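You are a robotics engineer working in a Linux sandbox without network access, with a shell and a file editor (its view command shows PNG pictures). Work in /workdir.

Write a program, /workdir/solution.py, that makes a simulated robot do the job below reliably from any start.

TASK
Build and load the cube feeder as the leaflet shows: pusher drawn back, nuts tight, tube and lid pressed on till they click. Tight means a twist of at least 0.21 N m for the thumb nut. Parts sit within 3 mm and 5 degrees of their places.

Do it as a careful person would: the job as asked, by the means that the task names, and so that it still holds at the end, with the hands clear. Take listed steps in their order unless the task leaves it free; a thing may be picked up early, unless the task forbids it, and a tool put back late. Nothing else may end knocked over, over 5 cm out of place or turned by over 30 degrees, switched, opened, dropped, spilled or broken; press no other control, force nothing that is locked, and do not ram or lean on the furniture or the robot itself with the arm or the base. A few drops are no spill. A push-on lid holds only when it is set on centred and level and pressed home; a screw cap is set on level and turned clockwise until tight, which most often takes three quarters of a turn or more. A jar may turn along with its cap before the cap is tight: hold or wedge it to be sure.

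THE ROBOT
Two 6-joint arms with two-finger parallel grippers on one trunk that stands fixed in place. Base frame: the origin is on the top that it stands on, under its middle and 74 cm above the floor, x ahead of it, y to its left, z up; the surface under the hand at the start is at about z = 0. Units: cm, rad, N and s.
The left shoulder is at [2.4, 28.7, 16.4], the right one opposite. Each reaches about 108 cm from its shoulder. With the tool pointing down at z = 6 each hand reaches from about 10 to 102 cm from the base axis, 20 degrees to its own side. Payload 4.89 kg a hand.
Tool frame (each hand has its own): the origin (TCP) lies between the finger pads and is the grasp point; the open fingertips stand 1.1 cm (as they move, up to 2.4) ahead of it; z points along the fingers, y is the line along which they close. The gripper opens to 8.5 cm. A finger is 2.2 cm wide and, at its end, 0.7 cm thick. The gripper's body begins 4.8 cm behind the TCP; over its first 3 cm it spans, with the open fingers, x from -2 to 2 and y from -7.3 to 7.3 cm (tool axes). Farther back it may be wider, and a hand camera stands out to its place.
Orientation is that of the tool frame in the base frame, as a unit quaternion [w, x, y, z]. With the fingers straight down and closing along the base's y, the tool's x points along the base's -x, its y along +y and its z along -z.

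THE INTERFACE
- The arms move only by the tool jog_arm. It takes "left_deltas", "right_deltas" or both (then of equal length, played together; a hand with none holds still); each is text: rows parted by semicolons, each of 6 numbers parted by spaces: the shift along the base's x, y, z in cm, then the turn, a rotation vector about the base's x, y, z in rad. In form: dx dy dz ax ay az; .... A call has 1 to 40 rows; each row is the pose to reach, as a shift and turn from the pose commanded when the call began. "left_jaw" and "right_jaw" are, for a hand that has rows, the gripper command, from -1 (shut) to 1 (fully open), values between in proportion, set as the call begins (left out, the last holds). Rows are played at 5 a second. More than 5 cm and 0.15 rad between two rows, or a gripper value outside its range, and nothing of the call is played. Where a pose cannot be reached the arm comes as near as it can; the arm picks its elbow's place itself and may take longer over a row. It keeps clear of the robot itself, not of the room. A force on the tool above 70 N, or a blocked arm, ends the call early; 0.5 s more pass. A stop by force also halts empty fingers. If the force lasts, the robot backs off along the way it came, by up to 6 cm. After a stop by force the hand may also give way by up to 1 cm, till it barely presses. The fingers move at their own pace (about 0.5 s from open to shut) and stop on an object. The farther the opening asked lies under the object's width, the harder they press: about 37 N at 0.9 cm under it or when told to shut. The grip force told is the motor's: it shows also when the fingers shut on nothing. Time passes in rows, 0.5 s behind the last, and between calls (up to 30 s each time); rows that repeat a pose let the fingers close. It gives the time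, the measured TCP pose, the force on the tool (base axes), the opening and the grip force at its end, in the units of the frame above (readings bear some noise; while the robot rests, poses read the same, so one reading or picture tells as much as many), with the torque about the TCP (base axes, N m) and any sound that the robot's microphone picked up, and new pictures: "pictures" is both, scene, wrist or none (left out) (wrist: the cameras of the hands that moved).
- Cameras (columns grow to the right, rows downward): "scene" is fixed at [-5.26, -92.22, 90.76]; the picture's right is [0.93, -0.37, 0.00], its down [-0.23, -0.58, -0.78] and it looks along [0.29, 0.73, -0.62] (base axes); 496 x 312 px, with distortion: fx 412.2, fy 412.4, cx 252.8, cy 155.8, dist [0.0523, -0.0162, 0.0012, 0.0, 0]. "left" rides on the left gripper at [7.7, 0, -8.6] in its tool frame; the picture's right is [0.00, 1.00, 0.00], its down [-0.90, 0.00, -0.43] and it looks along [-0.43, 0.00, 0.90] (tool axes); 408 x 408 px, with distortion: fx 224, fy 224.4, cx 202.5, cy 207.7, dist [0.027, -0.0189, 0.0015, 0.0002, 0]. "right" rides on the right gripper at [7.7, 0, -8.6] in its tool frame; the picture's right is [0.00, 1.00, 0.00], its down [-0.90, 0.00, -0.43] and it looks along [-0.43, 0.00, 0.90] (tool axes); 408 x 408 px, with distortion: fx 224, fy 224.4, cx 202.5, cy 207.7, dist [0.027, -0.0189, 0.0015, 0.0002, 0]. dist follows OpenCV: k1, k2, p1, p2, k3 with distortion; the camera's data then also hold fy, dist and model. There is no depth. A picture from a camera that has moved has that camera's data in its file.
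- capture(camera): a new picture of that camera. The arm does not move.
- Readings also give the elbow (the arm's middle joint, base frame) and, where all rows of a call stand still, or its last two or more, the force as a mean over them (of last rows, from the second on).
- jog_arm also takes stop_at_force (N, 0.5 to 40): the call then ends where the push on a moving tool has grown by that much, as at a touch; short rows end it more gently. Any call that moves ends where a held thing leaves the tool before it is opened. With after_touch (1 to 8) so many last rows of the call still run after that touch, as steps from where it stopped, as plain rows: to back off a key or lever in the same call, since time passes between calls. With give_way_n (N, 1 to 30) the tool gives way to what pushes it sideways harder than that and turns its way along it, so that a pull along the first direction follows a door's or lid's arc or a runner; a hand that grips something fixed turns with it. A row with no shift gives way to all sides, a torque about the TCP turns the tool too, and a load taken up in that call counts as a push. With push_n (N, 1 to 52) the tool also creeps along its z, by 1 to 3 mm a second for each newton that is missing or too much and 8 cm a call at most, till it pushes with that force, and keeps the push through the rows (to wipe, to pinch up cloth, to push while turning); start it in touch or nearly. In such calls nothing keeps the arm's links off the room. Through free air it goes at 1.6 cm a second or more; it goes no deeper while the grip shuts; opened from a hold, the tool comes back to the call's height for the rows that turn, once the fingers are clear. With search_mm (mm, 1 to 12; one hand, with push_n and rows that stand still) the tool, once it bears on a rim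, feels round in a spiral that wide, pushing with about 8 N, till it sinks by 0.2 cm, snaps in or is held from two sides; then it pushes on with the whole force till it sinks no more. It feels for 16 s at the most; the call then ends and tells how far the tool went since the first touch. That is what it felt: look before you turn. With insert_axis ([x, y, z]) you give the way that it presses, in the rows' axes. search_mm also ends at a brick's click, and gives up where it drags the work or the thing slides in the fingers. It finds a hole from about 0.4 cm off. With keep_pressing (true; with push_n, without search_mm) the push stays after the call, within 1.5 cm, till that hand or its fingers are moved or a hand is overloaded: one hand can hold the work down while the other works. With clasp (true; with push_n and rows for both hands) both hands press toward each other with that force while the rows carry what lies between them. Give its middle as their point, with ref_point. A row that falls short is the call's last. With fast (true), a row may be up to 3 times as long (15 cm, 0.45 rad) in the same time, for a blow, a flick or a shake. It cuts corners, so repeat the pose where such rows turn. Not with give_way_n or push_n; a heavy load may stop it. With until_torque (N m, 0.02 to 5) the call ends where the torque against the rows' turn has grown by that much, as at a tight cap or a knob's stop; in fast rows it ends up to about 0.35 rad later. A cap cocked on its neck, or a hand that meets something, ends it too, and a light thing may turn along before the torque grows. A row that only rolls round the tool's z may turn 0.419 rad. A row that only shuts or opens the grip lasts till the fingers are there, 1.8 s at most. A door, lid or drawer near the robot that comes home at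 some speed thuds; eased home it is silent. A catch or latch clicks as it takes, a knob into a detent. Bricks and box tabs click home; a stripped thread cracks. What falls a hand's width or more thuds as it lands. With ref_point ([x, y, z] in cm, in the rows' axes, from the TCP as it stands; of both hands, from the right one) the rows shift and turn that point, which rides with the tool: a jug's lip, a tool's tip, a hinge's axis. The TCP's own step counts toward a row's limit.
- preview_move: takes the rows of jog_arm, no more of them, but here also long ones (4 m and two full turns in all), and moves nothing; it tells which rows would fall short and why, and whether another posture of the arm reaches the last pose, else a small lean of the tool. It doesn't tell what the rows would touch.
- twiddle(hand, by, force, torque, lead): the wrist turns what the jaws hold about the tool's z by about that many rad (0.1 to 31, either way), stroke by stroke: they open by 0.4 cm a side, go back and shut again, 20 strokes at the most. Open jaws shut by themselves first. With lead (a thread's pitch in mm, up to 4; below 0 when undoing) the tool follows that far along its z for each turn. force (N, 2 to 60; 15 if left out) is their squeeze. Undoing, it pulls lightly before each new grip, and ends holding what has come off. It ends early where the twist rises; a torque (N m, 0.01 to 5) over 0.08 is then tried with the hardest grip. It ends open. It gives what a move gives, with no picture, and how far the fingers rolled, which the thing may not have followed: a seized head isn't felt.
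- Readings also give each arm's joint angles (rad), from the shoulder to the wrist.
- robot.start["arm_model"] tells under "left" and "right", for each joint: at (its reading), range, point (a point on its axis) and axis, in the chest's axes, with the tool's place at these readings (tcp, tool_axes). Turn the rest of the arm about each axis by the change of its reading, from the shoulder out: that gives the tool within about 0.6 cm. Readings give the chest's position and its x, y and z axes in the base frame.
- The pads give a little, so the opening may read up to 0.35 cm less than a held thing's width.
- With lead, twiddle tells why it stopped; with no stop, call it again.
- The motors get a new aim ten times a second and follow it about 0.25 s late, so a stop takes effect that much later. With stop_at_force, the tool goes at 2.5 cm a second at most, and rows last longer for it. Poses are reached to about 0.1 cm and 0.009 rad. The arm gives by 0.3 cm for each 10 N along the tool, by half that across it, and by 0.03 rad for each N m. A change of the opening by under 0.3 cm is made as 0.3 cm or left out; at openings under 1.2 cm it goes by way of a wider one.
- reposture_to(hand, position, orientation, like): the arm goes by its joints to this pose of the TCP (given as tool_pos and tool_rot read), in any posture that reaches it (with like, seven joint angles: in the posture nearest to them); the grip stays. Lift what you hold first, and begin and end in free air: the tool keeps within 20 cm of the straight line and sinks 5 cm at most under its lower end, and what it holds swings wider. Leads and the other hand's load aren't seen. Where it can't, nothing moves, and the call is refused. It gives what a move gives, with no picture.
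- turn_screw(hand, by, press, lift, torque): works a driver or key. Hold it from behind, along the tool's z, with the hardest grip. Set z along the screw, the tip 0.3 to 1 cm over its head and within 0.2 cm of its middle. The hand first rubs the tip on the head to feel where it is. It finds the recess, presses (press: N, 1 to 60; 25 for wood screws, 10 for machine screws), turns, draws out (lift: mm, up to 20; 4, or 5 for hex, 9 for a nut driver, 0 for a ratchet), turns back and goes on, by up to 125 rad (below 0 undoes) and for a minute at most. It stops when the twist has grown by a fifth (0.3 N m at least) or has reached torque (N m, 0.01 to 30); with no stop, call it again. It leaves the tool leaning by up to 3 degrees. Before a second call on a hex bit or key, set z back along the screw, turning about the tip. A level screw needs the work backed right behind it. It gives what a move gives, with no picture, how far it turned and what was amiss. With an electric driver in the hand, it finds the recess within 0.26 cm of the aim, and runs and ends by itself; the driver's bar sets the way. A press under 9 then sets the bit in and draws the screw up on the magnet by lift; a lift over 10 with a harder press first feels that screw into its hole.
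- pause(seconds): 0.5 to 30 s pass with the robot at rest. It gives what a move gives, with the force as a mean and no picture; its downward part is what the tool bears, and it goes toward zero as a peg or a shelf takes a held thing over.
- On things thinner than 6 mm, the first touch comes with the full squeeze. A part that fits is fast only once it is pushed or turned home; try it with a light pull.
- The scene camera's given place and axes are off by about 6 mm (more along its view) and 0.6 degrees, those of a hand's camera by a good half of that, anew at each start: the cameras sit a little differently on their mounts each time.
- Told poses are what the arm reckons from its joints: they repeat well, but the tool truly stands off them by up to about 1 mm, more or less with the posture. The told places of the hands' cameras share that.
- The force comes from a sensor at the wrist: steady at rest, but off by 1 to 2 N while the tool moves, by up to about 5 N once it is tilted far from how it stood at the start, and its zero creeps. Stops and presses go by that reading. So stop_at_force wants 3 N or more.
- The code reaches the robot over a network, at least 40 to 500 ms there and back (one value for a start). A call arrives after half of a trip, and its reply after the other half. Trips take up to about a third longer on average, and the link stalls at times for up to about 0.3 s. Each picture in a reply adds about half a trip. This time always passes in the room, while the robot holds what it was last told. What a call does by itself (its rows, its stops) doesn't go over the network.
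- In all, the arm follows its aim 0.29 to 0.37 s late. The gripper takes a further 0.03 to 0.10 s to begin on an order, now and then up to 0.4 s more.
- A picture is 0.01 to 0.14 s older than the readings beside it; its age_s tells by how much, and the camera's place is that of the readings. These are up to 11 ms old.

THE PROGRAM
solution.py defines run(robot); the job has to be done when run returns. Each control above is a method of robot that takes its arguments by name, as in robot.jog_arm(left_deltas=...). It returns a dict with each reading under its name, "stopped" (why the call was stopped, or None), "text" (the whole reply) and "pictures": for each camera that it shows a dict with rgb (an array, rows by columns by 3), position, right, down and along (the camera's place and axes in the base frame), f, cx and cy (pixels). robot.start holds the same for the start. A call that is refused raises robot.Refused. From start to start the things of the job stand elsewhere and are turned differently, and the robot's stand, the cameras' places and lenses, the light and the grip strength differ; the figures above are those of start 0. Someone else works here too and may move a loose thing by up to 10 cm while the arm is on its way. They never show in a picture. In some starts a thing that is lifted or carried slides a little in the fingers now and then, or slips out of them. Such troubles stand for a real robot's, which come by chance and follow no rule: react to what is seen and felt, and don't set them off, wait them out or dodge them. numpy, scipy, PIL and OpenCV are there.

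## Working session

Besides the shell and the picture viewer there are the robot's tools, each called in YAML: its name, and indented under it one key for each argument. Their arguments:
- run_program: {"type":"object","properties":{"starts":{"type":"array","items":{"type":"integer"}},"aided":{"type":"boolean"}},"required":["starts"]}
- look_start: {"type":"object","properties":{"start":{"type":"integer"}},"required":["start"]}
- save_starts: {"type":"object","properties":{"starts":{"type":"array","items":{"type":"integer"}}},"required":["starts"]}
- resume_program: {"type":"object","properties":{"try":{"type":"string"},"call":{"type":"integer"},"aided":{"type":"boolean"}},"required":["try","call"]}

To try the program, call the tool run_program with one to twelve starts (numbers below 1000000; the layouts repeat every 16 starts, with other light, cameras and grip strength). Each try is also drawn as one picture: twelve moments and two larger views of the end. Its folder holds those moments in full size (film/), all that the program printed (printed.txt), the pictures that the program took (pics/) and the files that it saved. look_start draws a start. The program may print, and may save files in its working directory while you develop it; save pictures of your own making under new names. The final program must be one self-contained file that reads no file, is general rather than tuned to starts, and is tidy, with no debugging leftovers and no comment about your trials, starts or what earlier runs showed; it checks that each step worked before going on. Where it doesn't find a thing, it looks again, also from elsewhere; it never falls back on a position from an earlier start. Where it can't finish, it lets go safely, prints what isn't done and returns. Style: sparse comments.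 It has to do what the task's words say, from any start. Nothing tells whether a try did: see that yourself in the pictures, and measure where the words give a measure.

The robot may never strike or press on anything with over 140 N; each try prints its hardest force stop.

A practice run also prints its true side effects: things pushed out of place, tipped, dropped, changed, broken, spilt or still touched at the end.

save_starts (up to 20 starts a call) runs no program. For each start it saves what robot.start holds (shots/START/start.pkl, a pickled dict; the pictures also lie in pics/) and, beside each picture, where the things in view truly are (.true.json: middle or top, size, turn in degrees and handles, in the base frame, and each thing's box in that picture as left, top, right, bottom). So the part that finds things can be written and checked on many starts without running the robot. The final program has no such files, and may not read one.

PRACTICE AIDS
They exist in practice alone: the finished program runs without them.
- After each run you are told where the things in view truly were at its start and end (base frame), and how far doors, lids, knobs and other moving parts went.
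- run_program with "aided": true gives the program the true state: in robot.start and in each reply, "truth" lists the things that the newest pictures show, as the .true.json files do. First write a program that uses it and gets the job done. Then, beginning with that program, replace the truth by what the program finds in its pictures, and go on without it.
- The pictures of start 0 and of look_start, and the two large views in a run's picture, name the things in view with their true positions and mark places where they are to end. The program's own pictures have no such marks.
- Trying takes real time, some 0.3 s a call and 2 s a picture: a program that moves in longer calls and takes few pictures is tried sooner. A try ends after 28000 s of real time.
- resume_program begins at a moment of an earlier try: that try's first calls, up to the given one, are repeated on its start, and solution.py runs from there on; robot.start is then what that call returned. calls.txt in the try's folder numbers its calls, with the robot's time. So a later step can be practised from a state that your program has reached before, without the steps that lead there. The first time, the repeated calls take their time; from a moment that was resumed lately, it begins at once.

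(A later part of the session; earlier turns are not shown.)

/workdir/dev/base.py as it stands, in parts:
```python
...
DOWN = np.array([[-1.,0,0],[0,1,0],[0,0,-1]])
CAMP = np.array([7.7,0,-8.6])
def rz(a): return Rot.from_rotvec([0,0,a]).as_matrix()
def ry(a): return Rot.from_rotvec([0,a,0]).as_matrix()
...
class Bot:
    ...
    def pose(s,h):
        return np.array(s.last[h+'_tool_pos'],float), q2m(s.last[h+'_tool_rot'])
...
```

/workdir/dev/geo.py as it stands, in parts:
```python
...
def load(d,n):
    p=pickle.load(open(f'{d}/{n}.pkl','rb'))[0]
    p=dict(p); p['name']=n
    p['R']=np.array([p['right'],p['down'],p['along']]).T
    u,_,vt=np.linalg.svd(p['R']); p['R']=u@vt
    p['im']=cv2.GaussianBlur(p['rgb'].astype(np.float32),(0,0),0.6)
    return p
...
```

run_program:
  starts: [10]
  aided: true

```text
start 10: the program ran to its end; ended at 62 s after 48 calls; force stops 0; side effects: none; picture: runs/005_start10/film.png
truly, at the start (base frame, cm): feeder base middle [37.0, -5.0, 3.8], turned -90.0 degrees; pusher middle [41.1, 8.3, 3.7], turned -8.0 degrees; bridge plate middle [27.9, 17.1, 2.1], turned -109.0 degrees; test cube middle [23.6, -35.1, 1.3], turned -125.0 degrees; test cube middle [38.0, -22.4, 2.5], turned -81.0 degrees; test cube middle [27.3, -17.9, 2.5], turned -5.0 degrees; thumb nut middle [26.0, 7.9, 2.0], turned -17.0 degrees; thumb nut middle [41.6, 24.0, 1.2], turned 27.0 degrees; cube tube middle [49.6, -10.1, 4.5], turned 173.0 degrees; tube lid middle [28.8, -28.4, 2.5], turned -93.0 degrees; feeder leaflet middle [63.0, -5.0, 13.3], turned -90.0 degrees; blue plug middle [50.8, 32.7, 0.7], turned -176.0 degrees; blue plug middle [54.2, 32.7, 0.7], turned -15.0 degrees; green plug middle [47.2, 32.7,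 0.7], turned -5.0 degrees; green plug middle [43.8, 32.7, 0.7], turned -64.0 degrees; white plug middle [40.2, 32.7, 0.7], turned -5.0 degrees
truly, at the end (base frame, cm): feeder base middle [37.0, -5.0, 3.8], turned -90.0 degrees; pusher middle [41.1, 8.3, 3.7], turned -8.0 degrees; bridge plate middle [27.9, 17.1, 2.1], turned -109.0 degrees; test cube middle [23.6, -35.1, 1.3], turned -125.0 degrees; test cube middle [38.0, -22.4, 2.5], turned -81.0 degrees; test cube middle [27.3, -17.9, 2.5], turned -5.0 degrees; thumb nut middle [26.0, 7.9, 2.0], turned -17.0 degrees; thumb nut middle [41.6, 24.0, 1.2], turned 28.0 degrees; cube tube middle [49.6, -10.1, 4.5], turned 173.0 degrees; tube lid middle [28.8, -28.4, 2.5], turned -93.0 degrees; feeder kit board middle [37.0, -5.0, 0.6], turned -90.0 degrees; feeder leaflet middle [63.0, -5.0, 13.3], turned -90.0 degrees; white plug middle [40.2, 32.7, 0.7], turned -5.0 degrees; white plug middle [36.8, 32.7, 0.7], turned -64.0 degrees; green plug middle [43.8, 32.7, 0.7], turned -64.0 degrees; red plug middle [33.2, 32.7, 0.7], turned -4.0 degrees
uth', 'pictures'])
{'stopped': None, 'text': 'right hand would fall short: row 3, 4 (row 3: joint 6 at its end (1 is at the shoulder); short by 0.1 cm and 0.279 rad; no clear posture reaches the last pose from here)', 'right hand would fall short': 'row 3, 4 (row 3: joint 6 at its end (1 is at the shoulder); short by 0.1 cm and 0.279 rad; no clear posture reaches the last pose from here)', 'truth': [{'name': 'feeder base', 'centre': [37.0, -5.0, 3.8], 'size': [16.8, 11.2, 5.2], 'yaw': -90.0, 'tilt': 0, 'foot_top_z': [1.2, 6.4]}, {'name': 'pusher', 'centre': [41.1, 8.3, 3.7], 'size': [7.0, 2.8, 5.0], 'yaw': -8.0, 'tilt': 0, 'foot_top_z': [1.2, 6.2]}, {'name': 'bridge plate',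 'centre': [27.9, 17.1, 2.1], 'size': [4.8, 10.6, 1.8], 'yaw': -109.0, 'tilt': 0, 'foot_top_z': [1.2, 3.0]}, {'name': 'test cube', 'centre': [23.6, -35.1, 1.3], 'size': [2.5, 2.5, 2.5], 'yaw': -125.0, 'tilt': 90, 'foot_top_z': [0.0, 2.5]}, {'name': 'test cube', 'centre': [38.0, -22.4, 2.5], 'size': [2.5, 2.5, 2.5], 'yaw': -81.0, 'tilt': 0, 'foot_top_z': [1.2, 3.7]}, {'name': 'test cube', 'centre': [27.3, -17.9, 2.5], 'size': [2.5, 2.5, 2.5], 'yaw': -5.0, 'tilt': 0, 'foot_top_z': [1.2, 3.7]}, {'name': 'thumb nut', 'centre': [26.0, 7.9, 2.0], 'size': [3.0, 3.0, 1.5], 'yaw': -17.0, 'tilt': 0, 'foot_top_z': [1.2, 2.7]}, {'name': 'thumb nut', 'centre': [41.6, 24.0, 1.2], 'size': [3.0, 3.0, 1.5], 'yaw': 28.0, 'tilt': 46, 'foot_top_z': [-0.8, 3.3]}, {'name': 'cube tube', 'centre': [49.6, -10.1, 4.5], 'size': [4.0, 4.0, 6.6], 'yaw': 173.0, 'tilt': 0, 'foot_top_z': [1.2, 7.8]}, {'name': 'tube lid', 'centre': [28.8, -28.4, 2.5], 'size': [4.7, 4.7, 2.6], 'yaw': -93.0, 'tilt': 0, 'foot_top_z': [1.2, 3.8]}, {'name': 'feeder kit board', 'centre': [37.0, -5.0, 0.6], 'size': [56.0, 26.0, 1.2], 'yaw': -90.0, 'tilt': 0, 'foot_top_z': [0.0, 1.2]}, {'name': 'feeder leaflet', 'centre': [63.0, -5.0, 13.3], 'size': [42.0, 19.3, 26.5], 'yaw': -90.0, 'tilt': 0, 'foot_top_z': [0.0, 26.5]}, {'name': 'white plug', 'centre': [40.2, 32.7, 0.7], 'size': [1.3, 1.3, 5.1], 'yaw': -5.0, 'tilt': 90, 'foot_top_z': [0.0, 1.3]}, {'name': 'white plug', 'centre': [36.8, 32.7, 0.7], 'size': [1.3, 1.3, 5.1], 'yaw': -64.0, 'tilt': 90, 'foot_top_z': [0.0, 1.3]}, {'name': 'green plug', 'centre': [43.8, 32.7, 0.7], 'size': [1.3, 1.3, 5.1], 'yaw': -64.0, 'tilt': 90, 'foot_top_z': [0.0, 1.3]}, {'name': 'red plug', 'centre': [33.2, 32.7, 0.7], 'size': [1.3, 1.3, 5.1], 'yaw': -4.0, 'tilt': 90, 'foot_top_z': [0.0, 1.3]}],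 'pictures': {}}
```

```bash
cd /workdir; cat runs/005_start10/printed.txt | head -50 | cut -c1-220
```

```text
0 [ 0.05 -0.02 -0.01] [-0.11  0.11  0.  ] [-0.3, 0.5, 0.5]
1 [-0.05  0.    0.  ] [-0.11  0.11  0.  ] [0.0, 0.4, 0.5]
2 [ 0.04 -0.02  0.  ] [ 0.46 -0.11  0.  ] [0.0, 0.4, 0.1]
3 [-0.05  0.02 -0.03] [-0.11  0.11  0.  ] [0.0, 0.0, 0.0]
0 [ 0.   -0.04 -0.01] [ 0.12 -0.46 -0.17] [0.4, -0.1, -0.6]
1 [0.07 0.08 0.01] [-0.16  0.3   0.35] [0.0, 0.1, -0.9]
2 [ 0.   -0.04  0.  ] [ 0.3   0.16 -0.17] [0.2, 0.4, -0.1]
3 [-0.07  0.01  0.03] [-0.4  -0.22 -0.17] [0.5, 0.1, -0.3]
0 [ 0.04 -0.04 -0.03] [0.11 0.11 0.  ] [0.3, 0.2, -0.2]
1 [-0.07  0.02 -0.01] [-0.11 -0.34  0.11] [0.6, 0.5, -0.2]
2 [ 0.05 -0.03 -0.04] [0.11 0.11 0.11] [0.2, 0.2, -0.4]
3 [0.07 0.06 0.06] [0.11 0.11 0.11] [0.5, -0.2, -0.4]
step [0. 0. 0.] [0. 0. 0.]
step [0. 0. 0.] [0. 0. 0.]
step [0. 0. 0.] [0. 0. 0.]
step [ 0.1  -0.04 -0.03] [0. 0. 0.]
step [ 0.03  0.03 -0.01] [0. 0. 0.]
step [ 0.03  0.03 -0.01] [0. 0. 0.]
step [ 0.03  0.03 -0.01] [0. 0. 0.]
step [ 0.03  0.03 -0.01] [0. 0. 0.]
stopped stopped in row 16 (right hand): the force on the tool changed by as much as was asked; the commanded pose now lies on the row's line, as far along as the tool got
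1 8.51 [45.0, -18.02, 2.23] [0.3, 0.6, -0.1] [0.0, -0.1, 1.0] 32.3
    [45.0, -18.02, 2.23] [0.1, -0.1, 0.7]
   up1 [45.0, -18.03, 3.24] [0.2, 0.3, -0.6]
stopped stopped in row 13 (right hand): the force on the tool changed by as much as was asked; the commanded pose now lies on the row's line, as far along as the tool got
0.5 6.4 [44.98, -17.91, 2.96] [-0.1, 0.2, -0.8] [0.8, 0.6, 1.3] 39.6
    [44.98, -17.91, 2.96] [1.0, 0.5, 1.1]
   up1 [44.95, -17.92, 3.93] [0.8, 0.4, -0.8]
stopped stopped in row 11 (right hand): the force on the tool changed by as much as was asked; the commanded pose now lies on the row's line, as far along as the tool got
0 4.2 [45.04, -17.94, 3.38] [1.1, 0.0, -0.3] [0.6, -0.1, 1.1] 46.6
    [45.04, -17.94, 3.38] [0.4, 0.1, 0.8]
   up1 [45.06, -17.98, 4.39] [0.6, 0.2, -0.7]
stopped stopped in row 10 (right hand): the force on the tool changed by as much as was asked; the commanded pose now lies on the row's line, as far along as the tool got
-0.3 2.99 [45.05, -18.07, 3.51] [0.1, 0.4, -0.2] [0.0, 0.0, 0.8] 53.3
    [45.04, -18.07, 3.51] [-0.2, 0.1, 0.6]
   up1 [45.02, -18.06, 4.5] [0.3, 0.2, -1.4]
stopped stopped in row 10 (right hand): the force on the tool changed by as much as was asked; the commanded pose now lies on the row's line, as far along as the tool got
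-1 0.0 [45.01, -18.02, 3.57] [0.9, 0.0, 0.0] [0.6, -0.1, 0.6] 60.1
    [45.01, -18.03, 3.57] [0.4, -0.3, 0.5]
   up1 [44.98, -18.02, 4.51] [0.4, 0.1, -0.9]
time: 62.2
left_tool_pos: [39.99, 34.98, 32.01]
left_tool_rot: [0.0, 0.0, 1.0, 0.0]
left_force: [1.0, -0.7, -0.5]
left_ft_torque: [0.1, 0.13, 0.0]
left_grip_width: 8.51
left_finger_force: 0.1
left_joint angles: [-0.192, -0.415, 0.0, 1.963, 1.546, 1.571, -0.192]
left_elbow: [-10.7, 38.0, 55.29]
right_tool_pos: [44.98, -18.02, 4.51]
```

```bash
cd /workdir; cat > dev/e4.py <<'E'
def run(robot):
    b=Bot(robot)
    cp,cR=b.pose('right'); cR=DOWN.copy()
    def mv(ts,tag='',**kw):
        nonlocal cp,cR
        rows=[np.r_[p-cp,Rot.from_matrix(R@cR.T).as_rotvec()] for p,R in ts]
        b.last=robot.jog_arm(right_deltas=';'.join(' '.join('%.5f'%v for v in r) for r in rows),**kw)
        cp,cR=ts[-1]; p,Q=b.pose('right')
        print(tag,(p-cp).round(2), np.degrees(Rot.from_matrix(Q@cR.T).as_rotvec()).round(2), b.last['right_joint angles'])
    def line(p,R,n,rep=0):
        w=Rot.from_matrix(R@cR.T).as_rotvec()
        t=[(cp+(p-cp)*(i+1)/n,Rot.from_rotvec(w*(i+1)/n).as_matrix()@cR) for i in range(n)]
        return t+[t[-1]]*rep
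    rng=np.random.default_rng(0)
    T=np.array([40,-18,15.])
    mv(line(T,DOWN,8),'first')
    for s in (3,1,0.4,0.2,0.1):
        for i in range(5):
            mv(line(T+rng.uniform(-s,s,3),rz(rng.uniform(-s,s)*.05)@DOWN,4,i%2*3),'s%.1f'%s)
    for i in range(4):
        mv(line(T+[0,0,1],DOWN,1,1),'up'); mv(line(T,DOWN,1,1),'down')
    for i in range(3):
        mv(line(T+[1,1,0],DOWN,1,1),'a'); mv(line(T,DOWN,1,1),'b'); mv(line(T-[1,1,0],DOWN,1,1),'c'); mv(line(T,DOWN,1,1),'b')
    for i in range(10):
        mv(line(cp+[0,0,-.03],DOWN,1),'z')
E
cat dev/base.py dev/e4.py > solution.py
```

```text
(no output)
```

run_program:
  starts: [10]

```text
start 10: the program ran to its end; ended at 74 s after 56 calls; force stops 0; side effects: none; picture: runs/006_start10/film.png
truly, at the start (base frame, cm): feeder base middle [37.0, -5.0, 3.8], turned -90.0 degrees; pusher middle [41.1, 8.3, 3.7], turned -8.0 degrees; bridge plate middle [27.9, 17.1, 2.1], turned -109.0 degrees; test cube middle [23.6, -35.1, 1.3], turned -125.0 degrees; test cube middle [38.0, -22.4, 2.5], turned -81.0 degrees; test cube middle [27.3, -17.9, 2.5], turned -5.0 degrees; thumb nut middle [26.0, 7.9, 2.0], turned -17.0 degrees; thumb nut middle [41.6, 24.0, 1.2], turned 27.0 degrees; cube tube middle [49.6, -10.1, 4.5], turned 173.0 degrees; tube lid middle [28.8, -28.4, 2.5], turned -93.0 degrees; feeder leaflet middle [63.0, -5.0, 13.3], turned -90.0 degrees; blue plug middle [50.8, 32.7, 0.7], turned -176.0 degrees; blue plug middle [54.2, 32.7, 0.7], turned -15.0 degrees; green plug middle [47.2, 32.7, 0.7], turned -5.0 degrees; green plug middle [43.8, 32.7, 0.7], turned -64.0 degrees; white plug middle [40.2, 32.7, 0.7], turned -5.0 degrees
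truly, at the end (base frame, cm): feeder base middle [37.0, -5.0, 3.8], turned -90.0 degrees; pusher middle [41.1, 8.3, 3.7], turned -8.0 degrees; bridge plate middle [27.9, 17.1, 2.1], turned -109.0 degrees; test cube middle [23.6, -35.1, 1.3], turned -125.0 degrees; test cube middle [38.0, -22.4, 2.5], turned -81.0 degrees; test cube middle [27.3, -17.9, 2.5], turned -5.0 degrees; thumb nut middle [26.0, 7.9, 2.0], turned -17.0 degrees; thumb nut middle [41.6, 24.0, 1.2], turned 27.0 degrees; cube tube middle [49.6, -10.1, 4.5], turned 173.0 degrees; tube lid middle [28.8, -28.4, 2.5], turned -93.0 degrees; feeder kit board middle [37.0, -5.0, 0.6], turned -90.0 degrees; feeder leaflet middle [63.0, -5.0, 13.3], turned -90.0 degrees; blue plug middle [50.8, 32.7, 0.7], turned -176.0 degrees; blue plug middle [54.2, 32.7, 0.7], turned -15.0 degrees; green plug middle [47.2, 32.7, 0.7], turned -5.0 degrees; green plug middle [43.8, 32.7, 0.7], turned -64.0 degrees
.29, -0.122, 0.0, 2.18, 2.056, 1.573, 0.286]
down [-0.03  0.04  0.03] [-0.23  0.    0.23] [0.29, -0.108, 0.0, 2.197, 2.087, 1.573, 0.286]
up [-0.09  0.05 -0.01] [-0.23  0.    0.34] [0.29, -0.122, 0.0, 2.182, 2.058, 1.573, 0.286]
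down [-0.06  0.05  0.07] [-0.23  0.    0.34] [0.29, -0.11, 0.0, 2.197, 2.086, 1.573, 0.286]
up [-0.08  0.03  0.02] [-0.23  0.    0.34] [0.29, -0.124, 0.0, 2.182, 2.056, 1.573, 0.286]
down [-0.06  0.05  0.01] [-0.23  0.    0.23] [0.29, -0.108, 0.0, 2.197, 2.087, 1.573, 0.286]
a [-0.01  0.05  0.02] [-0.23  0.11  0.34] [0.305, -0.072, 0.0, 2.164, 2.091, 1.574, 0.302]
b [-0.07  0.04  0.01] [-0.11  0.    0.34] [0.29, -0.11, 0.0, 2.199, 2.087, 1.573, 0.284]
c [-0.05  0.    0.02] [-0.11  0.11 -0.23] [0.271, -0.147, 0.0, 2.231, 2.082, 1.573, 0.274]
b [-0.09  0.04  0.  ] [-0.23  0.11 -0.23] [0.29, -0.108, 0.0, 2.197, 2.087, 1.573, 0.293]
a [ 0.    0.03 -0.01] [-0.23  0.11 -0.23] [0.305, -0.072, 0.0, 2.164, 2.091, 1.573, 0.309]
b [-0.07  0.01  0.02] [-0.11  0.   -0.23] [0.29, -0.11, 0.0, 2.199, 2.087, 1.573, 0.293]
c [-0.03 -0.02  0.  ] [-0.11  0.   -0.23] [0.271, -0.147, 0.0, 2.231, 2.082, 1.573, 0.274]
b [-0.05  0.02 -0.01] [-0.23  0.11 -0.23] [0.29, -0.11, 0.0, 2.199, 2.087, 1.573, 0.293]
a [-0.02  0.04 -0.02] [-0.23  0.11 -0.23] [0.305, -0.072, 0.0, 2.164, 2.091, 1.573, 0.309]
b [ 0.04  0.01 -0.01] [-0.11  0.   -0.23] [0.288, -0.108, 0.0, 2.197, 2.089, 1.573, 0.291]
c [-0.05  0.05 -0.03] [-0.11  0.   -0.23] [0.272, -0.147, 0.0, 2.231, 2.082, 1.573, 0.276]
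b [-0.01 -0.03 -0.04] [-0.23  0.11 -0.23] [0.288, -0.108, 0.0, 2.199, 2.087, 1.573, 0.291]
z [-0.02 -0.04 -0.01] [-0.23  0.11 -0.23] [0.288, -0.108, 0.0, 2.199, 2.089, 1.573, 0.291]
z [-0.02 -0.04  0.01] [-0.23  0.11 -0.23] [0.288, -0.108, 0.0, 2.199, 2.089, 1.573, 0.291]
z [-0.02 -0.04  0.05] [-0.23  0.11 -0.23] [0.288, -0.108, 0.0, 2.199, 2.089, 1.573, 0.291]
z [ 0.   -0.04 -0.02] [-0.23  0.11 -0.23] [0.288, -0.106, 0.0, 2.201, 2.091, 1.573, 0.291]
z [ 0.   -0.04  0.02] [-0.23  0.11 -0.23] [0.288, -0.106, 0.0, 2.201, 2.091, 1.573, 0.291]
z [-0.01 -0.04  0.04] [-0.23  0.11 -0.23] [0.288, -0.106, 0.0, 2.201, 2.091, 1.573, 0.291]
z [-0.03 -0.03 -0.03] [-0.23  0.11 -0.23] [0.288, -0.105, 0.0, 2.203, 2.094, 1.573, 0.291]
z [-0.03 -0.03 -0.  ] [-0.23  0.11 -0.23] [0.288, -0.105, 0.0, 2.203, 2.094, 1.573, 0.291]
z [-0.03 -0.03  0.03] [-0.23  0.11 -0.23] [0.288, -0.105, 0.0, 2.203, 2.094, 1.573, 0.291]
z [-0.03 -0.03  0.06] [-0.23  0.11 -0.23] [0.288, -0.105, 0.0, 2.203, 2.094, 1.573, 0.291]
```

```bash
cd /workdir; cat runs/006_start10/printed.txt | cut -c1-120 | head -30
```

```text
first [0.   0.02 0.03] [-0.11  0.    0.  ] [0.288, -0.108, 0.0, 2.197, 2.089, 1.573, 0.29]
s3.0 [-0.02 -0.03 -0.02] [-0.11  0.01  0.05] [0.248, -0.068, 0.0, 2.246, 2.176, 1.573, 0.394]
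s3.0 [-0.03  0.02  0.02] [-0.23  0.11 -0.16] [0.333, -0.04, 0.0, 2.115, 2.073, 1.574, 0.267]
s3.0 [-0.    0.01  0.  ] [-0.23  0.02  0.06] [0.349, -0.087, 0.0, 2.124, 2.037, 1.574, 0.497]
s3.0 [ 0.01 -0.    0.  ] [ 0.01  0.11 -0.27] [0.204, -0.12, 0.0, 2.169, 2.047, 1.569, 0.305]
s3.0 [-0.11  0.   -0.03] [-0.23  0.12 -0.16] [0.281, -0.04, 0.0, 2.173, 2.129, 1.574, 0.307]
s1.0 [-0.05  0.04 -0.05] [-0.11 -0.   -0.16] [0.278, -0.147, 0.0, 2.222, 2.075, 1.573, 0.265]
s1.0 [-0.03 -0.04 -0.05] [-0.12  0.11 -0.23] [0.281, -0.12, 0.0, 2.182, 2.058, 1.573, 0.236]
s1.0 [-0.06  0.02 -0.06] [-0.23  0.12 -0.17] [0.293, -0.101, 0.0, 2.182, 2.077, 1.574, 0.307]
s1.0 [-0.   -0.    0.01] [-0.23  0.   -0.17] [0.305, -0.119, 0.0, 2.204, 2.086, 1.574, 0.328]
s1.0 [-0.05  0.    0.01] [-0.23  0.    0.01] [0.307, -0.11, 0.0, 2.173, 2.061, 1.574, 0.321]
s0.4 [-0.01  0.06  0.01] [-0.11  0.11  0.03] [0.284, -0.11, 0.0, 2.196, 2.084, 1.573, 0.29]
s0.4 [0.02 0.05 0.03] [-0.23  0.11 -0.05] [0.298, -0.101, 0.0, 2.197, 2.093, 1.574, 0.293]
s0.4 [-0.06  0.03 -0.01] [-0.23  0.12 -0.2 ] [0.298, -0.115, 0.0, 2.197, 2.08, 1.573, 0.311]
s0.4 [-0.02  0.04  0.02] [-0.23  0.12  0.11] [0.279, -0.105, 0.0, 2.199, 2.091, 1.574, 0.291]
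s0.4 [-0.02  0.04 -0.02] [-0.23  0.12  0.22] [0.297, -0.101, 0.0, 2.199, 2.094, 1.574, 0.309]
s0.2 [-0.    0.07  0.04] [-0.11 -0.   -0.32] [0.288, -0.108, 0.0, 2.201, 2.091, 1.573, 0.291]
s0.2 [-0.02  0.02  0.  ] [-0.23 -0.   -0.16] [0.291, -0.108, 0.0, 2.201, 2.093, 1.573, 0.286]
s0.2 [-0.05 -0.    0.04] [-0.11 -0.   -0.15] [0.284, -0.113, 0.0, 2.201, 2.084, 1.573, 0.281]
s0.2 [-0.07  0.01 -0.02] [-0.23  0.   -0.14] [0.293, -0.106, 0.0, 2.197, 2.089, 1.574, 0.298]
s0.2 [ 0.    0.04 -0.01] [-0.23  0.11 -0.18] [0.295, -0.106, 0.0, 2.19, 2.082, 1.574, 0.298]
s0.1 [-0.    0.01 -0.01] [-0.23 -0.    0.18] [0.288, -0.106, 0.0, 2.197, 2.089, 1.573, 0.284]
s0.1 [-0.02  0.01  0.05] [-0.23 -0.    0.1 ] [0.29, -0.11, 0.0, 2.196, 2.086, 1.573, 0.286]
s0.1 [-0.06  0.02  0.  ] [-0.23 -0.   -0.04] [0.291, -0.112, 0.0, 2.197, 2.086, 1.574, 0.288]
s0.1 [-0.04 -0.   -0.01] [-0.23 -0.    0.08] [0.291, -0.112, 0.0, 2.197, 2.086, 1.573, 0.286]
s0.1 [-0.07 -0.02  0.01] [-0.23 -0.    0.04] [0.291, -0.112, 0.0, 2.197, 2.086, 1.573, 0.286]
up [-0.07  0.06 -0.03] [-0.23  0.    0.23] [0.29, -0.122, 0.0, 2.182, 2.058, 1.573, 0.286]
down [-0.05  0.06  0.05] [-0.23  0.    0.34] [0.29, -0.108, 0.0, 2.197, 2.087, 1.573, 0.286]
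up [-0.06  0.04  0.02] [-0.23  0.    0.34] [0.29, -0.122, 0.0, 2.18, 2.056, 1.573, 0.286]
down [-0.03  0.04  0.03] [-0.23  0.    0.23] [0.29, -0.108, 0.0, 2.197, 2.087, 1.573, 0.286]
```

```bash
cd /workdir; cat > dev/e5.py <<'E'
import pickle
def run(robot):
    b=Bot(robot)
    R=ry(np.radians(12))@DOWN
    out=[]
    for yl,yr in ((24,-16),(4,-36)):
        a={}
        for h,y in (('left',yl),('right',yr)):
            p0,R0=b.pose(h); d=np.array([36,y,42])-R@CAMP-p0; w=Rot.from_matrix(R@R0.T).as_rotvec()
            rows=[np.r_[d,w]*min(1,(i+1)/12) for i in range(14)]
            a[h+'_deltas']=';'.join(' '.join('%.4f'%v for v in r) for r in rows)
        b.last=r=robot.jog_arm(**a,pictures='wrist')
        out+=[(h,r['pictures'][h],b.pose(h)) for h in ('left','right')]
    pickle.dump(out,open('survey.pkl','wb'))
E
cat dev/base.py dev/e5.py > solution.py
```

```text
(no output)
```

run_program:
  starts: [0,1,2,3,4,6,7,8]
  aided: true

```text
start 0: the program ran to its end; ended at 9 s after 2 calls; force stops 0; side effects: none; picture: runs/007_start0/film.png
truly, at the start (base frame, cm): feeder base middle [37.6, -0.9, 3.8], turned -92.0 degrees; pusher middle [35.8, 15.8, 3.7], turned 96.0 degrees; bridge plate middle [26.9, 4.2, 2.1], turned -175.0 degrees; test cube middle [53.2, -26.0, 1.3], turned 178.0 degrees; test cube middle [45.4, -21.3, 2.5], turned 41.0 degrees; test cube middle [24.8, -16.1, 2.5], turned 78.0 degrees; thumb nut middle [27.5, 15.7, 2.0], turned -2.0 degrees; thumb nut middle [26.8, 22.3, 2.0], turned 45.0 degrees; cube tube middle [48.9, -3.5, 4.5], turned -125.0 degrees; tube lid middle [30.5, -26.4, 2.5], turned -29.0 degrees; feeder leaflet middle [63.1, 2.7, 13.3], turned -90.0 degrees; feeder kit board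 middle [37.6, -0.9, 0.6], turned -92.0 degrees; blue plug middle [54.2, 37.7, 0.7], turned -15.0 degrees; blue plug middle [50.8, 37.7, 0.7], turned -176.0 degrees; green plug middle [47.2, 37.7, 0.7], turned -5.0 degrees; green plug middle [43.8, 37.7, 0.7], turned -64.0 degrees
truly, at the end (base frame, cm): feeder base middle [37.6, -0.9, 3.8], turned -92.0 degrees; pusher middle [35.8, 15.8, 3.7], turned 96.0 degrees; bridge plate middle [26.9, 4.2, 2.1], turned -175.0 degrees; test cube middle [53.2, -26.0, 1.3], turned 178.0 degrees; test cube middle [45.4, -21.3, 2.5], turned 41.0 degrees; test cube middle [24.8, -16.1, 2.5], turned 78.0 degrees; thumb nut middle [27.5, 15.7, 2.0], turned -2.0 degrees; thumb nut middle [26.8, 22.3, 2.0], turned 45.0 degrees; cube tube middle [48.9, -3.5, 4.5], turned -125.0 degrees; tube lid middle [30.5, -26.4, 2.5], turned -29.0 degrees; feeder leaflet middle [63.1, 2.7, 13.3], turned -90.0 degrees; feeder kit board middle [37.6, -0.9, 0.6], turned -92.0 degrees; green t-shirt middle [34.0, -54.3, 2.5], its own corners (two of the hem, then the upper outer ends) [[37.8, -55.8, 0.2], [33.7, -50.9, 3.9], [31.8, -43.6, 1.8], [39.2, -64.8, 0.1]], the middle of its top edge [22.1, -49.0, 0.5], 23% lying open

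start 1: the program ran to its end; ended at 8 s after 2 calls; force stops 0; side effects: none; picture: runs/007_start1/film.png
truly, at the start (base frame, cm): feeder base middle [37.0, -10.0, 3.8], turned -90.0 degrees; pusher middle [28.8, 9.8, 3.7], turned 129.0 degrees; bridge plate middle [29.8, 20.3, 1.8], turned 139.0 degrees; test cube middle [30.4, -22.2, 2.5], turned -120.0 degrees; test cube middle [44.0, -21.6, 2.5], turned 99.0 degrees; test cube middle [32.6, -28.6, 2.5], turned -6.0 degrees; thumb nut middle [24.7, -3.0, 2.0], turned -82.0 degrees; thumb nut middle [45.7, -7.7, 2.0], turned 11.0 degrees; cube tube middle [47.4, -15.7, 4.5], turned 27.0 degrees; tube lid middle [51.1, -36.2, 2.1], turned 14.0 degrees; feeder leaflet middle [63.0, -10.0, 13.3], turned -90.0 degrees; blue plug middle [54.2, 27.7, 0.7], turned -15.0 degrees; blue plug middle [50.8, 27.7, 0.7], turned -176.0 degrees; green plug middle [47.2, 27.7, 0.7], turned -5.0 degrees; feeder kit board middle [37.0, -10.0, 0.6], turned -90.0 degrees; green plug middle [43.7, 27.7, 0.7], turned -64.0 degrees
truly, at the end (base frame, cm): feeder base middle [37.0, -10.0, 3.8], turned -90.0 degrees; pusher middle [28.8, 9.8, 3.7], turned 129.0 degrees; bridge plate middle [29.8, 20.3, 1.8], turned 139.0 degrees; test cube middle [30.4, -22.2, 2.5], turned -120.0 degrees; test cube middle [44.0, -21.6, 2.5], turned 99.0 degrees; test cube middle [32.6, -28.6, 2.5], turned -6.0 degrees; thumb nut middle [24.7, -3.0, 2.0], turned -82.0 degrees; thumb nut middle [45.7, -7.7, 2.0], turned 11.0 degrees; cube tube middle [47.4, -15.7, 4.5], turned 27.0 degrees; tube lid middle [51.1, -36.2, 2.1], turned 14.0 degrees; feeder leaflet middle [63.0, -10.0, 13.3], turned -90.0 degrees;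 feeder kit board middle [37.0, -10.0, 0.6], turned -90.0 degrees; white plug middle [40.2, 27.7, 0.7], turned -5.0 degrees; green plug middle [43.7, 27.7, 0.7], turned -64.0 degrees; white plug middle [36.7, 27.7, 0.7], turned -64.0 degrees; green plug middle [47.2, 27.7, 0.7], turned -5.0 degrees

start 2: the program ran to its end; ended at 7 s after 2 calls; force stops 0; side effects: none; picture: runs/007_start2/film.png
truly, at the start (base frame, cm): feeder base middle [28.7, -5.6, 3.8], turned 26.0 degrees; pusher middle [44.4, 22.1, 3.7], turned -37.0 degrees; bridge plate middle [26.4, 18.2, 2.1], turned 23.0 degrees; test cube middle [47.9, -30.5, 2.5], turned -106.0 degrees; test cube middle [38.4, -20.5, 2.5], turned -61.0 degrees; test cube middle [40.7, -28.7, 2.5], turned 106.0 degrees; thumb nut middle [40.7, 15.1, 2.0], turned -73.0 degrees; thumb nut middle [34.8, 12.5, 2.0], turned -64.0 degrees; cube tube middle [46.8, -8.3, 4.5], turned -3.0 degrees; tube lid middle [23.5, -19.5, 2.2], turned 138.0 degrees; blue plug middle [50.8, 32.7, 0.7], turned -176.0 degrees; blue plug middle [54.2, 32.7, 0.7], turned -15.0 degrees; green plug middle [47.2, 32.7, 0.7], turned -5.0 degrees; green plug middle [43.7, 32.7, 0.7], turned -64.0 degrees; white plug middle [40.2, 32.7, 0.7], turned -5.0 degrees; white plug middle [36.7, 32.7, 0.7], turned -64.0 degrees
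truly, at the end (base frame, cm): feeder base middle [28.7, -5.6, 3.8], turned 26.0 degrees; pusher middle [44.4, 22.1, 3.7], turned -37.0 degrees; bridge plate middle [26.4, 18.2, 2.1], turned 23.0 degrees; test cube middle [47.9, -30.5, 2.5], turned -106.0 degrees; test cube middle [38.4, -20.5, 2.5], turned -61.0 degrees; test cube middle [40.7, -28.7, 2.5], turned 106.0 degrees; thumb nut middle [40.7, 15.1, 2.0], turned -73.0 degrees; thumb nut middle [34.8, 12.5, 2.0], turned -64.0 degrees; cube tube middle [46.8, -8.3, 4.5], turned -3.0 degrees; tube lid middle [23.5, -19.5, 2.2], turned 138.0 degrees; feeder leaflet middle [63.0, -5.0, 13.3], turned -90.0 degrees; feeder kit board middle [37.0, -5.8, 0.6], turned -87.0 degrees; green t-shirt middle [34.0, -59.3, 2.5], its own corners (two of the hem, then the upper outer ends) [[37.8, -60.8, 0.2], [33.8, -55.9, 3.9], [31.8, -48.6, 1.8], [39.2, -69.8, 0.1]], the middle of its top edge [22.1, -54.0, 0.5], 23% lying open; white plug middle [40.2, 32.7, 0.7], turned -5.0 degrees; green plug middle [43.7, 32.7, 0.7], turned -64.0 degrees; white plug middle [36.7, 32.7, 0.7], turned -64.0 degrees

start 3: the program ran to its end; ended at 8 s after 2 calls; force stops 0; side effects: none; picture: runs/007_start3/film.png
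truly, at the start (base frame, cm): feeder base middle [42.0, 2.5, 3.8], turned 178.0 degrees; pusher middle [28.4, 2.4, 3.7], turned 87.0 degrees; bridge plate middle [24.0, 22.7, 1.7], turned -40.0 degrees; test cube middle [40.3, -35.8, 1.3], turned 17.0 degrees; test cube middle [51.9, -22.1, 1.3], turned 83.0 degrees; test cube middle [30.4, -32.9, 2.5], turned -43.0 degrees; thumb nut middle [38.5, 14.7, 2.0], turned -72.0 degrees; thumb nut middle [43.9, 24.2, 1.0], turned -16.0 degrees; cube tube middle [34.4, -23.4, 4.5], turned 126.0 degrees; tube lid middle [23.1, -29.1, 2.3], turned -110.0 degrees; feeder leaflet middle [63.0, -5.0, 13.3], turned -90.0 degrees; blue plug middle [50.8, 32.7, 0.7], turned -176.0 degrees; blue plug middle [54.2, 32.7, 0.7], turned -15.0 degrees; green plug middle [47.2, 32.7, 0.7], turned -5.0 degrees; green plug middle [43.8, 32.7, 0.7], turned -64.0 degrees; white plug middle [40.2, 32.7, 0.7], turned -5.0 degrees
truly, at the end (base frame, cm): feeder base middle [42.0, 2.5, 3.8], turned 178.0 degrees; pusher middle [28.4, 2.4, 3.7], turned 87.0 degrees; bridge plate middle [24.0, 22.7, 1.7], turned -40.0 degrees; test cube middle [40.3, -35.8, 1.3], turned 17.0 degrees; test cube middle [51.9, -22.1, 1.3], turned 83.0 degrees; test cube middle [30.4, -32.9, 2.5], turned -43.0 degrees; thumb nut middle [38.5, 14.7, 2.0], turned -72.0 degrees; thumb nut middle [43.9, 24.2, 1.0], turned -16.0 degrees; cube tube middle [34.4, -23.4, 4.5], turned 126.0 degrees; tube lid middle [23.1, -29.1, 2.3], turned -110.0 degrees; feeder leaflet middle [63.0, -5.0, 13.3], turned -90.0 degrees; feeder kit board middle [37.0, -5.0, 0.6], turned -90.0 degrees; green t-shirt middle [34.0, -59.3, 2.5], its own corners (two of the hem, then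 the upper outer ends) [[37.8, -60.8, 0.2], [33.7, -55.9, 3.9], [31.8, -48.6, 1.8], [39.2, -69.8, 0.1]], the middle of its top edge [22.1, -54.0, 0.5], 23% lying open; white plug middle [40.2, 32.7, 0.7], turned -5.0 degrees; green plug middle [43.8, 32.7, 0.7], turned -64.0 degrees; white plug middle [36.8, 32.7, 0.7], turned -64.0 degrees

start 4: the program ran to its end; ended at 7 s after 2 calls; force stops 0; side effects: none; picture: runs/007_start4/film.png
truly, at the start (base frame, cm): feeder base middle [37.0, -5.0, 3.8], turned -90.0 degrees; pusher middle [45.5, 13.5, 3.7], turned -26.0 degrees; bridge plate middle [23.6, 18.6, 2.0], turned -80.0 degrees; test cube middle [21.3, -30.6, 1.3], turned 90.0 degrees; test cube middle [45.4, -24.8, 2.5], turned -40.0 degrees; test cube middle [26.3, -9.1, 2.5], turned 137.0 degrees; thumb nut middle [24.7, 5.9, 2.0], turned 166.0 degrees; thumb nut middle [33.7, 23.8, 1.3], turned 4.0 degrees; cube tube middle [49.1, -6.9, 4.5], turned -69.0 degrees; tube lid middle [50.8, -32.6, 2.1], turned -151.0 degrees; feeder leaflet middle [63.3, -6.4, 13.3], turned -91.0 degrees; blue plug middle [54.2, 32.7, 0.7], turned -15.0 degrees; blue plug middle [50.8, 32.7, 0.7], turned -176.0 degrees; green plug middle [47.2, 32.7, 0.7], turned -5.0 degrees; green plug middle [43.8, 32.7, 0.7], turned -64.0 degrees; white plug middle [40.2, 32.7, 0.7], turned -5.0 degrees
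truly, at the end (base frame, cm): feeder base middle [37.0, -5.0, 3.8], turned -90.0 degrees; pusher middle [45.5, 13.5, 3.7], turned -26.0 degrees; bridge plate middle [23.6, 18.6, 2.0], turned -80.0 degrees; test cube middle [21.3, -30.6, 1.3], turned 90.0 degrees; test cube middle [45.4, -24.8, 2.5], turned -40.0 degrees; test cube middle [26.3, -9.1, 2.5], turned 137.0 degrees; thumb nut middle [24.7, 5.9, 2.0], turned 166.0 degrees; thumb nut middle [33.7, 23.8, 1.3], turned 4.0 degrees; cube tube middle [49.1, -6.9, 4.5], turned -69.0 degrees; tube lid middle [50.8, -32.6, 2.1], turned -151.0 degrees; feeder kit board middle [37.0, -5.0, 0.6], turned -90.0 degrees; feeder leaflet middle [63.3, -6.4, 13.3], turned -91.0 degrees; green t-shirt middle [34.0, -59.3, 2.5], its own corners (two of the hem, then the upper outer ends) [[37.8, -60.8, 0.2], [33.7, -55.9, 3.9], [31.8, -48.6, 1.8], [39.2, -69.8, 0.1]], the middle of its top edge [22.1, -54.0, 0.5], 23% lying open; white plug middle [40.2, 32.7, 0.7], turned -5.0 degrees; green plug middle [43.8, 32.7, 0.7], turned -64.0 degrees; white plug middle [36.8, 32.7, 0.7], turned -64.0 degrees

start 6: the program ran to its end; ended at 7 s after 2 calls; force stops 0; side effects: none; picture: runs/007_start6/film.png
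truly, at the start (base frame, cm): feeder base middle [32.9, 1.0, 3.8], turned 5.0 degrees; pusher middle [33.6, 28.5, 3.3], turned 94.0 degrees; bridge plate middle [23.9, 23.3, 2.1], turned 99.0 degrees; test cube middle [28.9, -28.3, 2.5], turned -95.0 degrees; test cube middle [44.7, -20.8, 2.5], turned -63.0 degrees; test cube middle [27.8, -22.2, 2.5], turned -162.0 degrees; thumb nut middle [34.6, 11.2, 2.0], turned -107.0 degrees; thumb nut middle [18.3, 4.0, 1.4], turned -103.0 degrees; cube tube middle [29.5, -10.4, 4.5], turned -91.0 degrees; tube lid middle [21.2, -12.2, 2.5], turned -19.0 degrees; blue plug middle [49.2, 37.7, 0.7], turned -15.0 degrees; blue plug middle [45.7, 37.7, 0.7], turned -176.0 degrees; green plug middle [42.2, 37.7, 0.7], turned -5.0 degrees; green plug middle [38.7, 37.7, 0.7], turned -64.0 degrees; white plug middle [35.2, 37.7, 0.7], turned -5.0 degrees; feeder leaflet middle [58.0, 0.0, 13.3], turned -90.0 degrees
truly, at the end (base frame, cm): feeder base middle [32.9, 1.0, 3.8], turned 5.0 degrees; pusher middle [33.6, 28.5, 3.3], turned 94.0 degrees; bridge plate middle [23.9, 23.3, 2.1], turned 99.0 degrees; test cube middle [28.9, -28.3, 2.5], turned -95.0 degrees; test cube middle [44.7, -20.8, 2.5], turned -63.0 degrees; test cube middle [27.8, -22.2, 2.5], turned -162.0 degrees; thumb nut middle [34.6, 11.2, 2.0], turned -107.0 degrees; thumb nut middle [18.3, 4.0, 1.4], turned -103.0 degrees; cube tube middle [29.5, -10.4, 4.5], turned -91.0 degrees; tube lid middle [21.2, -12.2, 2.5], turned -19.0 degrees; feeder leaflet middle [58.0, 0.0, 13.3], turned -90.0 degrees; feeder kit board middle [32.2, -1.6, 0.6], turned -90.0 degrees; green t-shirt middle [29.0, -54.3, 2.5], its own corners (two of the hem, then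 the upper outer ends) [[32.8, -55.8, 0.2], [28.8, -50.9, 3.9], [26.8, -43.6, 1.8], [34.2, -64.8, 0.1]], the middle of its top edge [17.1, -49.0, 0.5], 23% lying open

start 7: the program ran to its end; ended at 7 s after 2 calls; force stops 0; side effects: none; picture: runs/007_start7/film.png
truly, at the start (base frame, cm): feeder base middle [42.4, -5.4, 3.8], turned -5.0 degrees; pusher middle [42.4, 21.8, 3.7], turned 83.0 degrees; bridge plate middle [23.5, 1.5, 2.0], turned 175.0 degrees; test cube middle [22.1, -30.2, 1.3], turned -3.0 degrees; test cube middle [34.8, -22.6, 2.5], turned 73.0 degrees; test cube middle [28.3, -11.6, 2.5], turned -170.0 degrees; thumb nut middle [27.7, 25.5, 0.8], turned 50.0 degrees; thumb nut middle [36.2, 26.4, 0.8], turned -37.0 degrees; cube tube middle [47.2, -17.4, 4.5], turned -42.0 degrees; tube lid middle [43.7, -31.8, 2.5], turned -146.0 degrees; blue plug middle [50.8, 32.7, 0.7], turned -176.0 degrees; blue plug middle [54.2, 32.7, 0.7], turned -15.0 degrees; green plug middle [47.2, 32.7, 0.7], turned -5.0 degrees; green plug middle [43.7, 32.7, 0.7], turned -64.0 degrees; white plug middle [40.2, 32.7, 0.7], turned -5.0 degrees; white plug middle [36.7, 32.7, 0.7], turned -64.0 degrees
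truly, at the end (base frame, cm): feeder base middle [42.4, -5.4, 3.8], turned -5.0 degrees; pusher middle [42.4, 21.8, 3.7], turned 83.0 degrees; bridge plate middle [23.5, 1.5, 2.0], turned 175.0 degrees; test cube middle [22.1, -30.2, 1.3], turned -3.0 degrees; test cube middle [34.8, -22.6, 2.5], turned 73.0 degrees; test cube middle [28.3, -11.6, 2.5], turned -170.0 degrees; thumb nut middle [27.7, 25.5, 0.8], turned 50.0 degrees; thumb nut middle [36.2, 26.4, 0.8], turned -37.0 degrees; cube tube middle [47.2, -17.4, 4.5], turned -42.0 degrees; tube lid middle [43.7, -31.8, 2.5], turned -146.0 degrees; feeder leaflet middle [62.7, -5.4, 13.3], turned -90.0 degrees; feeder kit board middle [37.0, -5.0, 0.6], turned -90.0 degrees; green t-shirt middle [34.0, -59.3, 2.5], its own corners (two of the hem, then the upper outer ends) [[37.8, -60.8, 0.2], [33.8, -55.9, 3.9], [31.8, -48.6, 1.8], [39.2, -69.8, 0.1]], the middle of its top edge [22.1, -54.0, 0.5], 23% lying open; white plug middle [40.2, 32.7, 0.7], turned -5.0 degrees; green plug middle [43.7, 32.7, 0.7], turned -64.0 degrees; white plug middle [36.7, 32.7, 0.7], turned -64.0 degrees

start 8: the program ran to its end; ended at 8 s after 2 calls; force stops 0; side effects: none; picture: runs/007_start8/film.png
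truly, at the start (base frame, cm): feeder base middle [33.5, 0.4, 3.8], turned -19.0 degrees; pusher middle [32.9, 32.8, 1.4], turned 161.0 degrees; bridge plate middle [45.8, 26.3, 2.1], turned 68.0 degrees; test cube middle [36.5, -26.7, 2.5], turned -135.0 degrees; test cube middle [34.0, -14.5, 2.5], turned -98.0 degrees; test cube middle [49.6, -26.7, 2.5], turned 72.0 degrees; thumb nut middle [23.1, 21.7, 1.3], turned -74.0 degrees; thumb nut middle [45.2, 16.5, 2.0], turned 75.0 degrees; cube tube middle [49.2, -8.2, 4.5], turned -175.0 degrees; tube lid middle [23.2, -21.8, 2.3], turned -59.0 degrees; feeder leaflet middle [63.3, 1.2, 13.3], turned -91.0 degrees; blue plug middle [54.2, 37.7, 0.7], turned -15.0 degrees; blue plug middle [50.8, 37.7, 0.7], turned -176.0 degrees; green plug middle [47.2, 37.7, 0.7], turned -5.0 degrees; green plug middle [43.8, 37.7, 0.7], turned -64.0 degrees; blue lead middle [52.5, 49.5, 0.2]
truly, at the end (base frame, cm): feeder base middle [33.5, 0.4, 3.8], turned -19.0 degrees; pusher middle [32.9, 32.8, 1.4], turned 161.0 degrees; bridge plate middle [45.8, 26.3, 2.1], turned 68.0 degrees; test cube middle [36.5, -26.7, 2.5], turned -135.0 degrees; test cube middle [34.0, -14.5, 2.5], turned -98.0 degrees; test cube middle [49.6, -26.7, 2.5], turned 72.0 degrees; thumb nut middle [23.1, 21.7, 1.3], turned -74.0 degrees; thumb nut middle [45.2, 16.5, 2.0], turned 75.0 degrees; cube tube middle [49.2, -8.2, 4.5], turned -175.0 degrees; tube lid middle [23.2, -21.8, 2.3], turned -59.0 degrees; feeder leaflet middle [63.3, 1.2, 13.3], turned -91.0 degrees; feeder kit board middle [37.0, 0.0, 0.6], turned -90.0 degrees; green t-shirt middle [34.0, -54.3, 2.5], its own corners (two of the hem, then the upper outer ends) [[37.8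, -55.8, 0.2], [33.7, -50.9, 3.9], [31.8, -43.6, 1.8], [39.2, -64.8, 0.1]], the middle of its top edge [22.1, -49.0, 0.5], 23% lying open
```

```bash
cd /workdir; python3 -c "
import pickle,cv2,numpy as np
rows=[]
for s in (0,3,6,8):
    o=pickle.load(open(f'runs/007_start{s}/survey.pkl','rb'))
    rows.append(np.hstack([o[i][1]['rgb'][:330,:,::-1] for i in (3,1,2,0)]))
cv2.imwrite('m.png',np.vstack(rows))
for s in range(16):
    try: d=pickle.load(open(f'shots/{s}/start.pkl','rb'))
    except: continue
    print(s,[(d['pictures'][h]['f'],d['pictures'][h]['cx'],d['pictures'][h]['cy'],d['pictures'][h]['rgb'].shape[0], (np.array(d['pictures'][h]['position'])-d[h+'_tool_pos']).round(1).tolist(),d['pictures'][h]['along'][0]) for h in ('left',)])
" | sed 's/np.float64//'
```

```text
0 [(224.0, 202.5, 207.7, 408, [-7.8, 0.0, 8.6], (0.4299))]
1 [(224.0, 202.5, 207.7, 408, [-7.7, -0.0, 8.6], (0.4318))]
2 [(224.0, 202.5, 207.7, 408, [-7.6, 0.0, 8.6], (0.4311))]
3 [(224.0, 202.5, 207.7, 408, [-7.7, 0.1, 8.6], (0.4319))]
4 [(224.0, 202.5, 207.7, 408, [-7.7, -0.0, 8.6], (0.431))]
6 [(224.0, 202.5, 207.7, 408, [-7.7, -0.1, 8.6], (0.4295))]
7 [(224.0, 202.5, 207.7, 408, [-7.7, -0.0, 8.6], (0.4307))]
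8 [(224.0, 202.5, 207.7, 408, [-7.6, 0.1, 8.6], (0.4302))]
9 [(224.0, 202.5, 207.7, 408, [-7.6, 0.1, 8.6], (0.4279))]
10 [(224.0, 202.5, 207.7, 408, [-7.6, 0.1, 8.6], (0.43))]
11 [(224.0, 202.5, 207.7, 408, [-7.6, 0.1, 8.6], (0.4308))]
12 [(224.0, 202.5, 207.7, 408, [-7.7, 0.0, 8.6], (0.4309))]
13 [(224.0, 202.5, 207.7, 408, [-7.6, 0.0, 8.6], (0.4312))]
14 [(224.0, 202.5, 207.7, 408, [-7.7, 0.1, 8.6], (0.4311))]
15 [(224.0, 202.5, 207.7, 408, [-7.6, 0.0, 8.6], (0.4307))]
```

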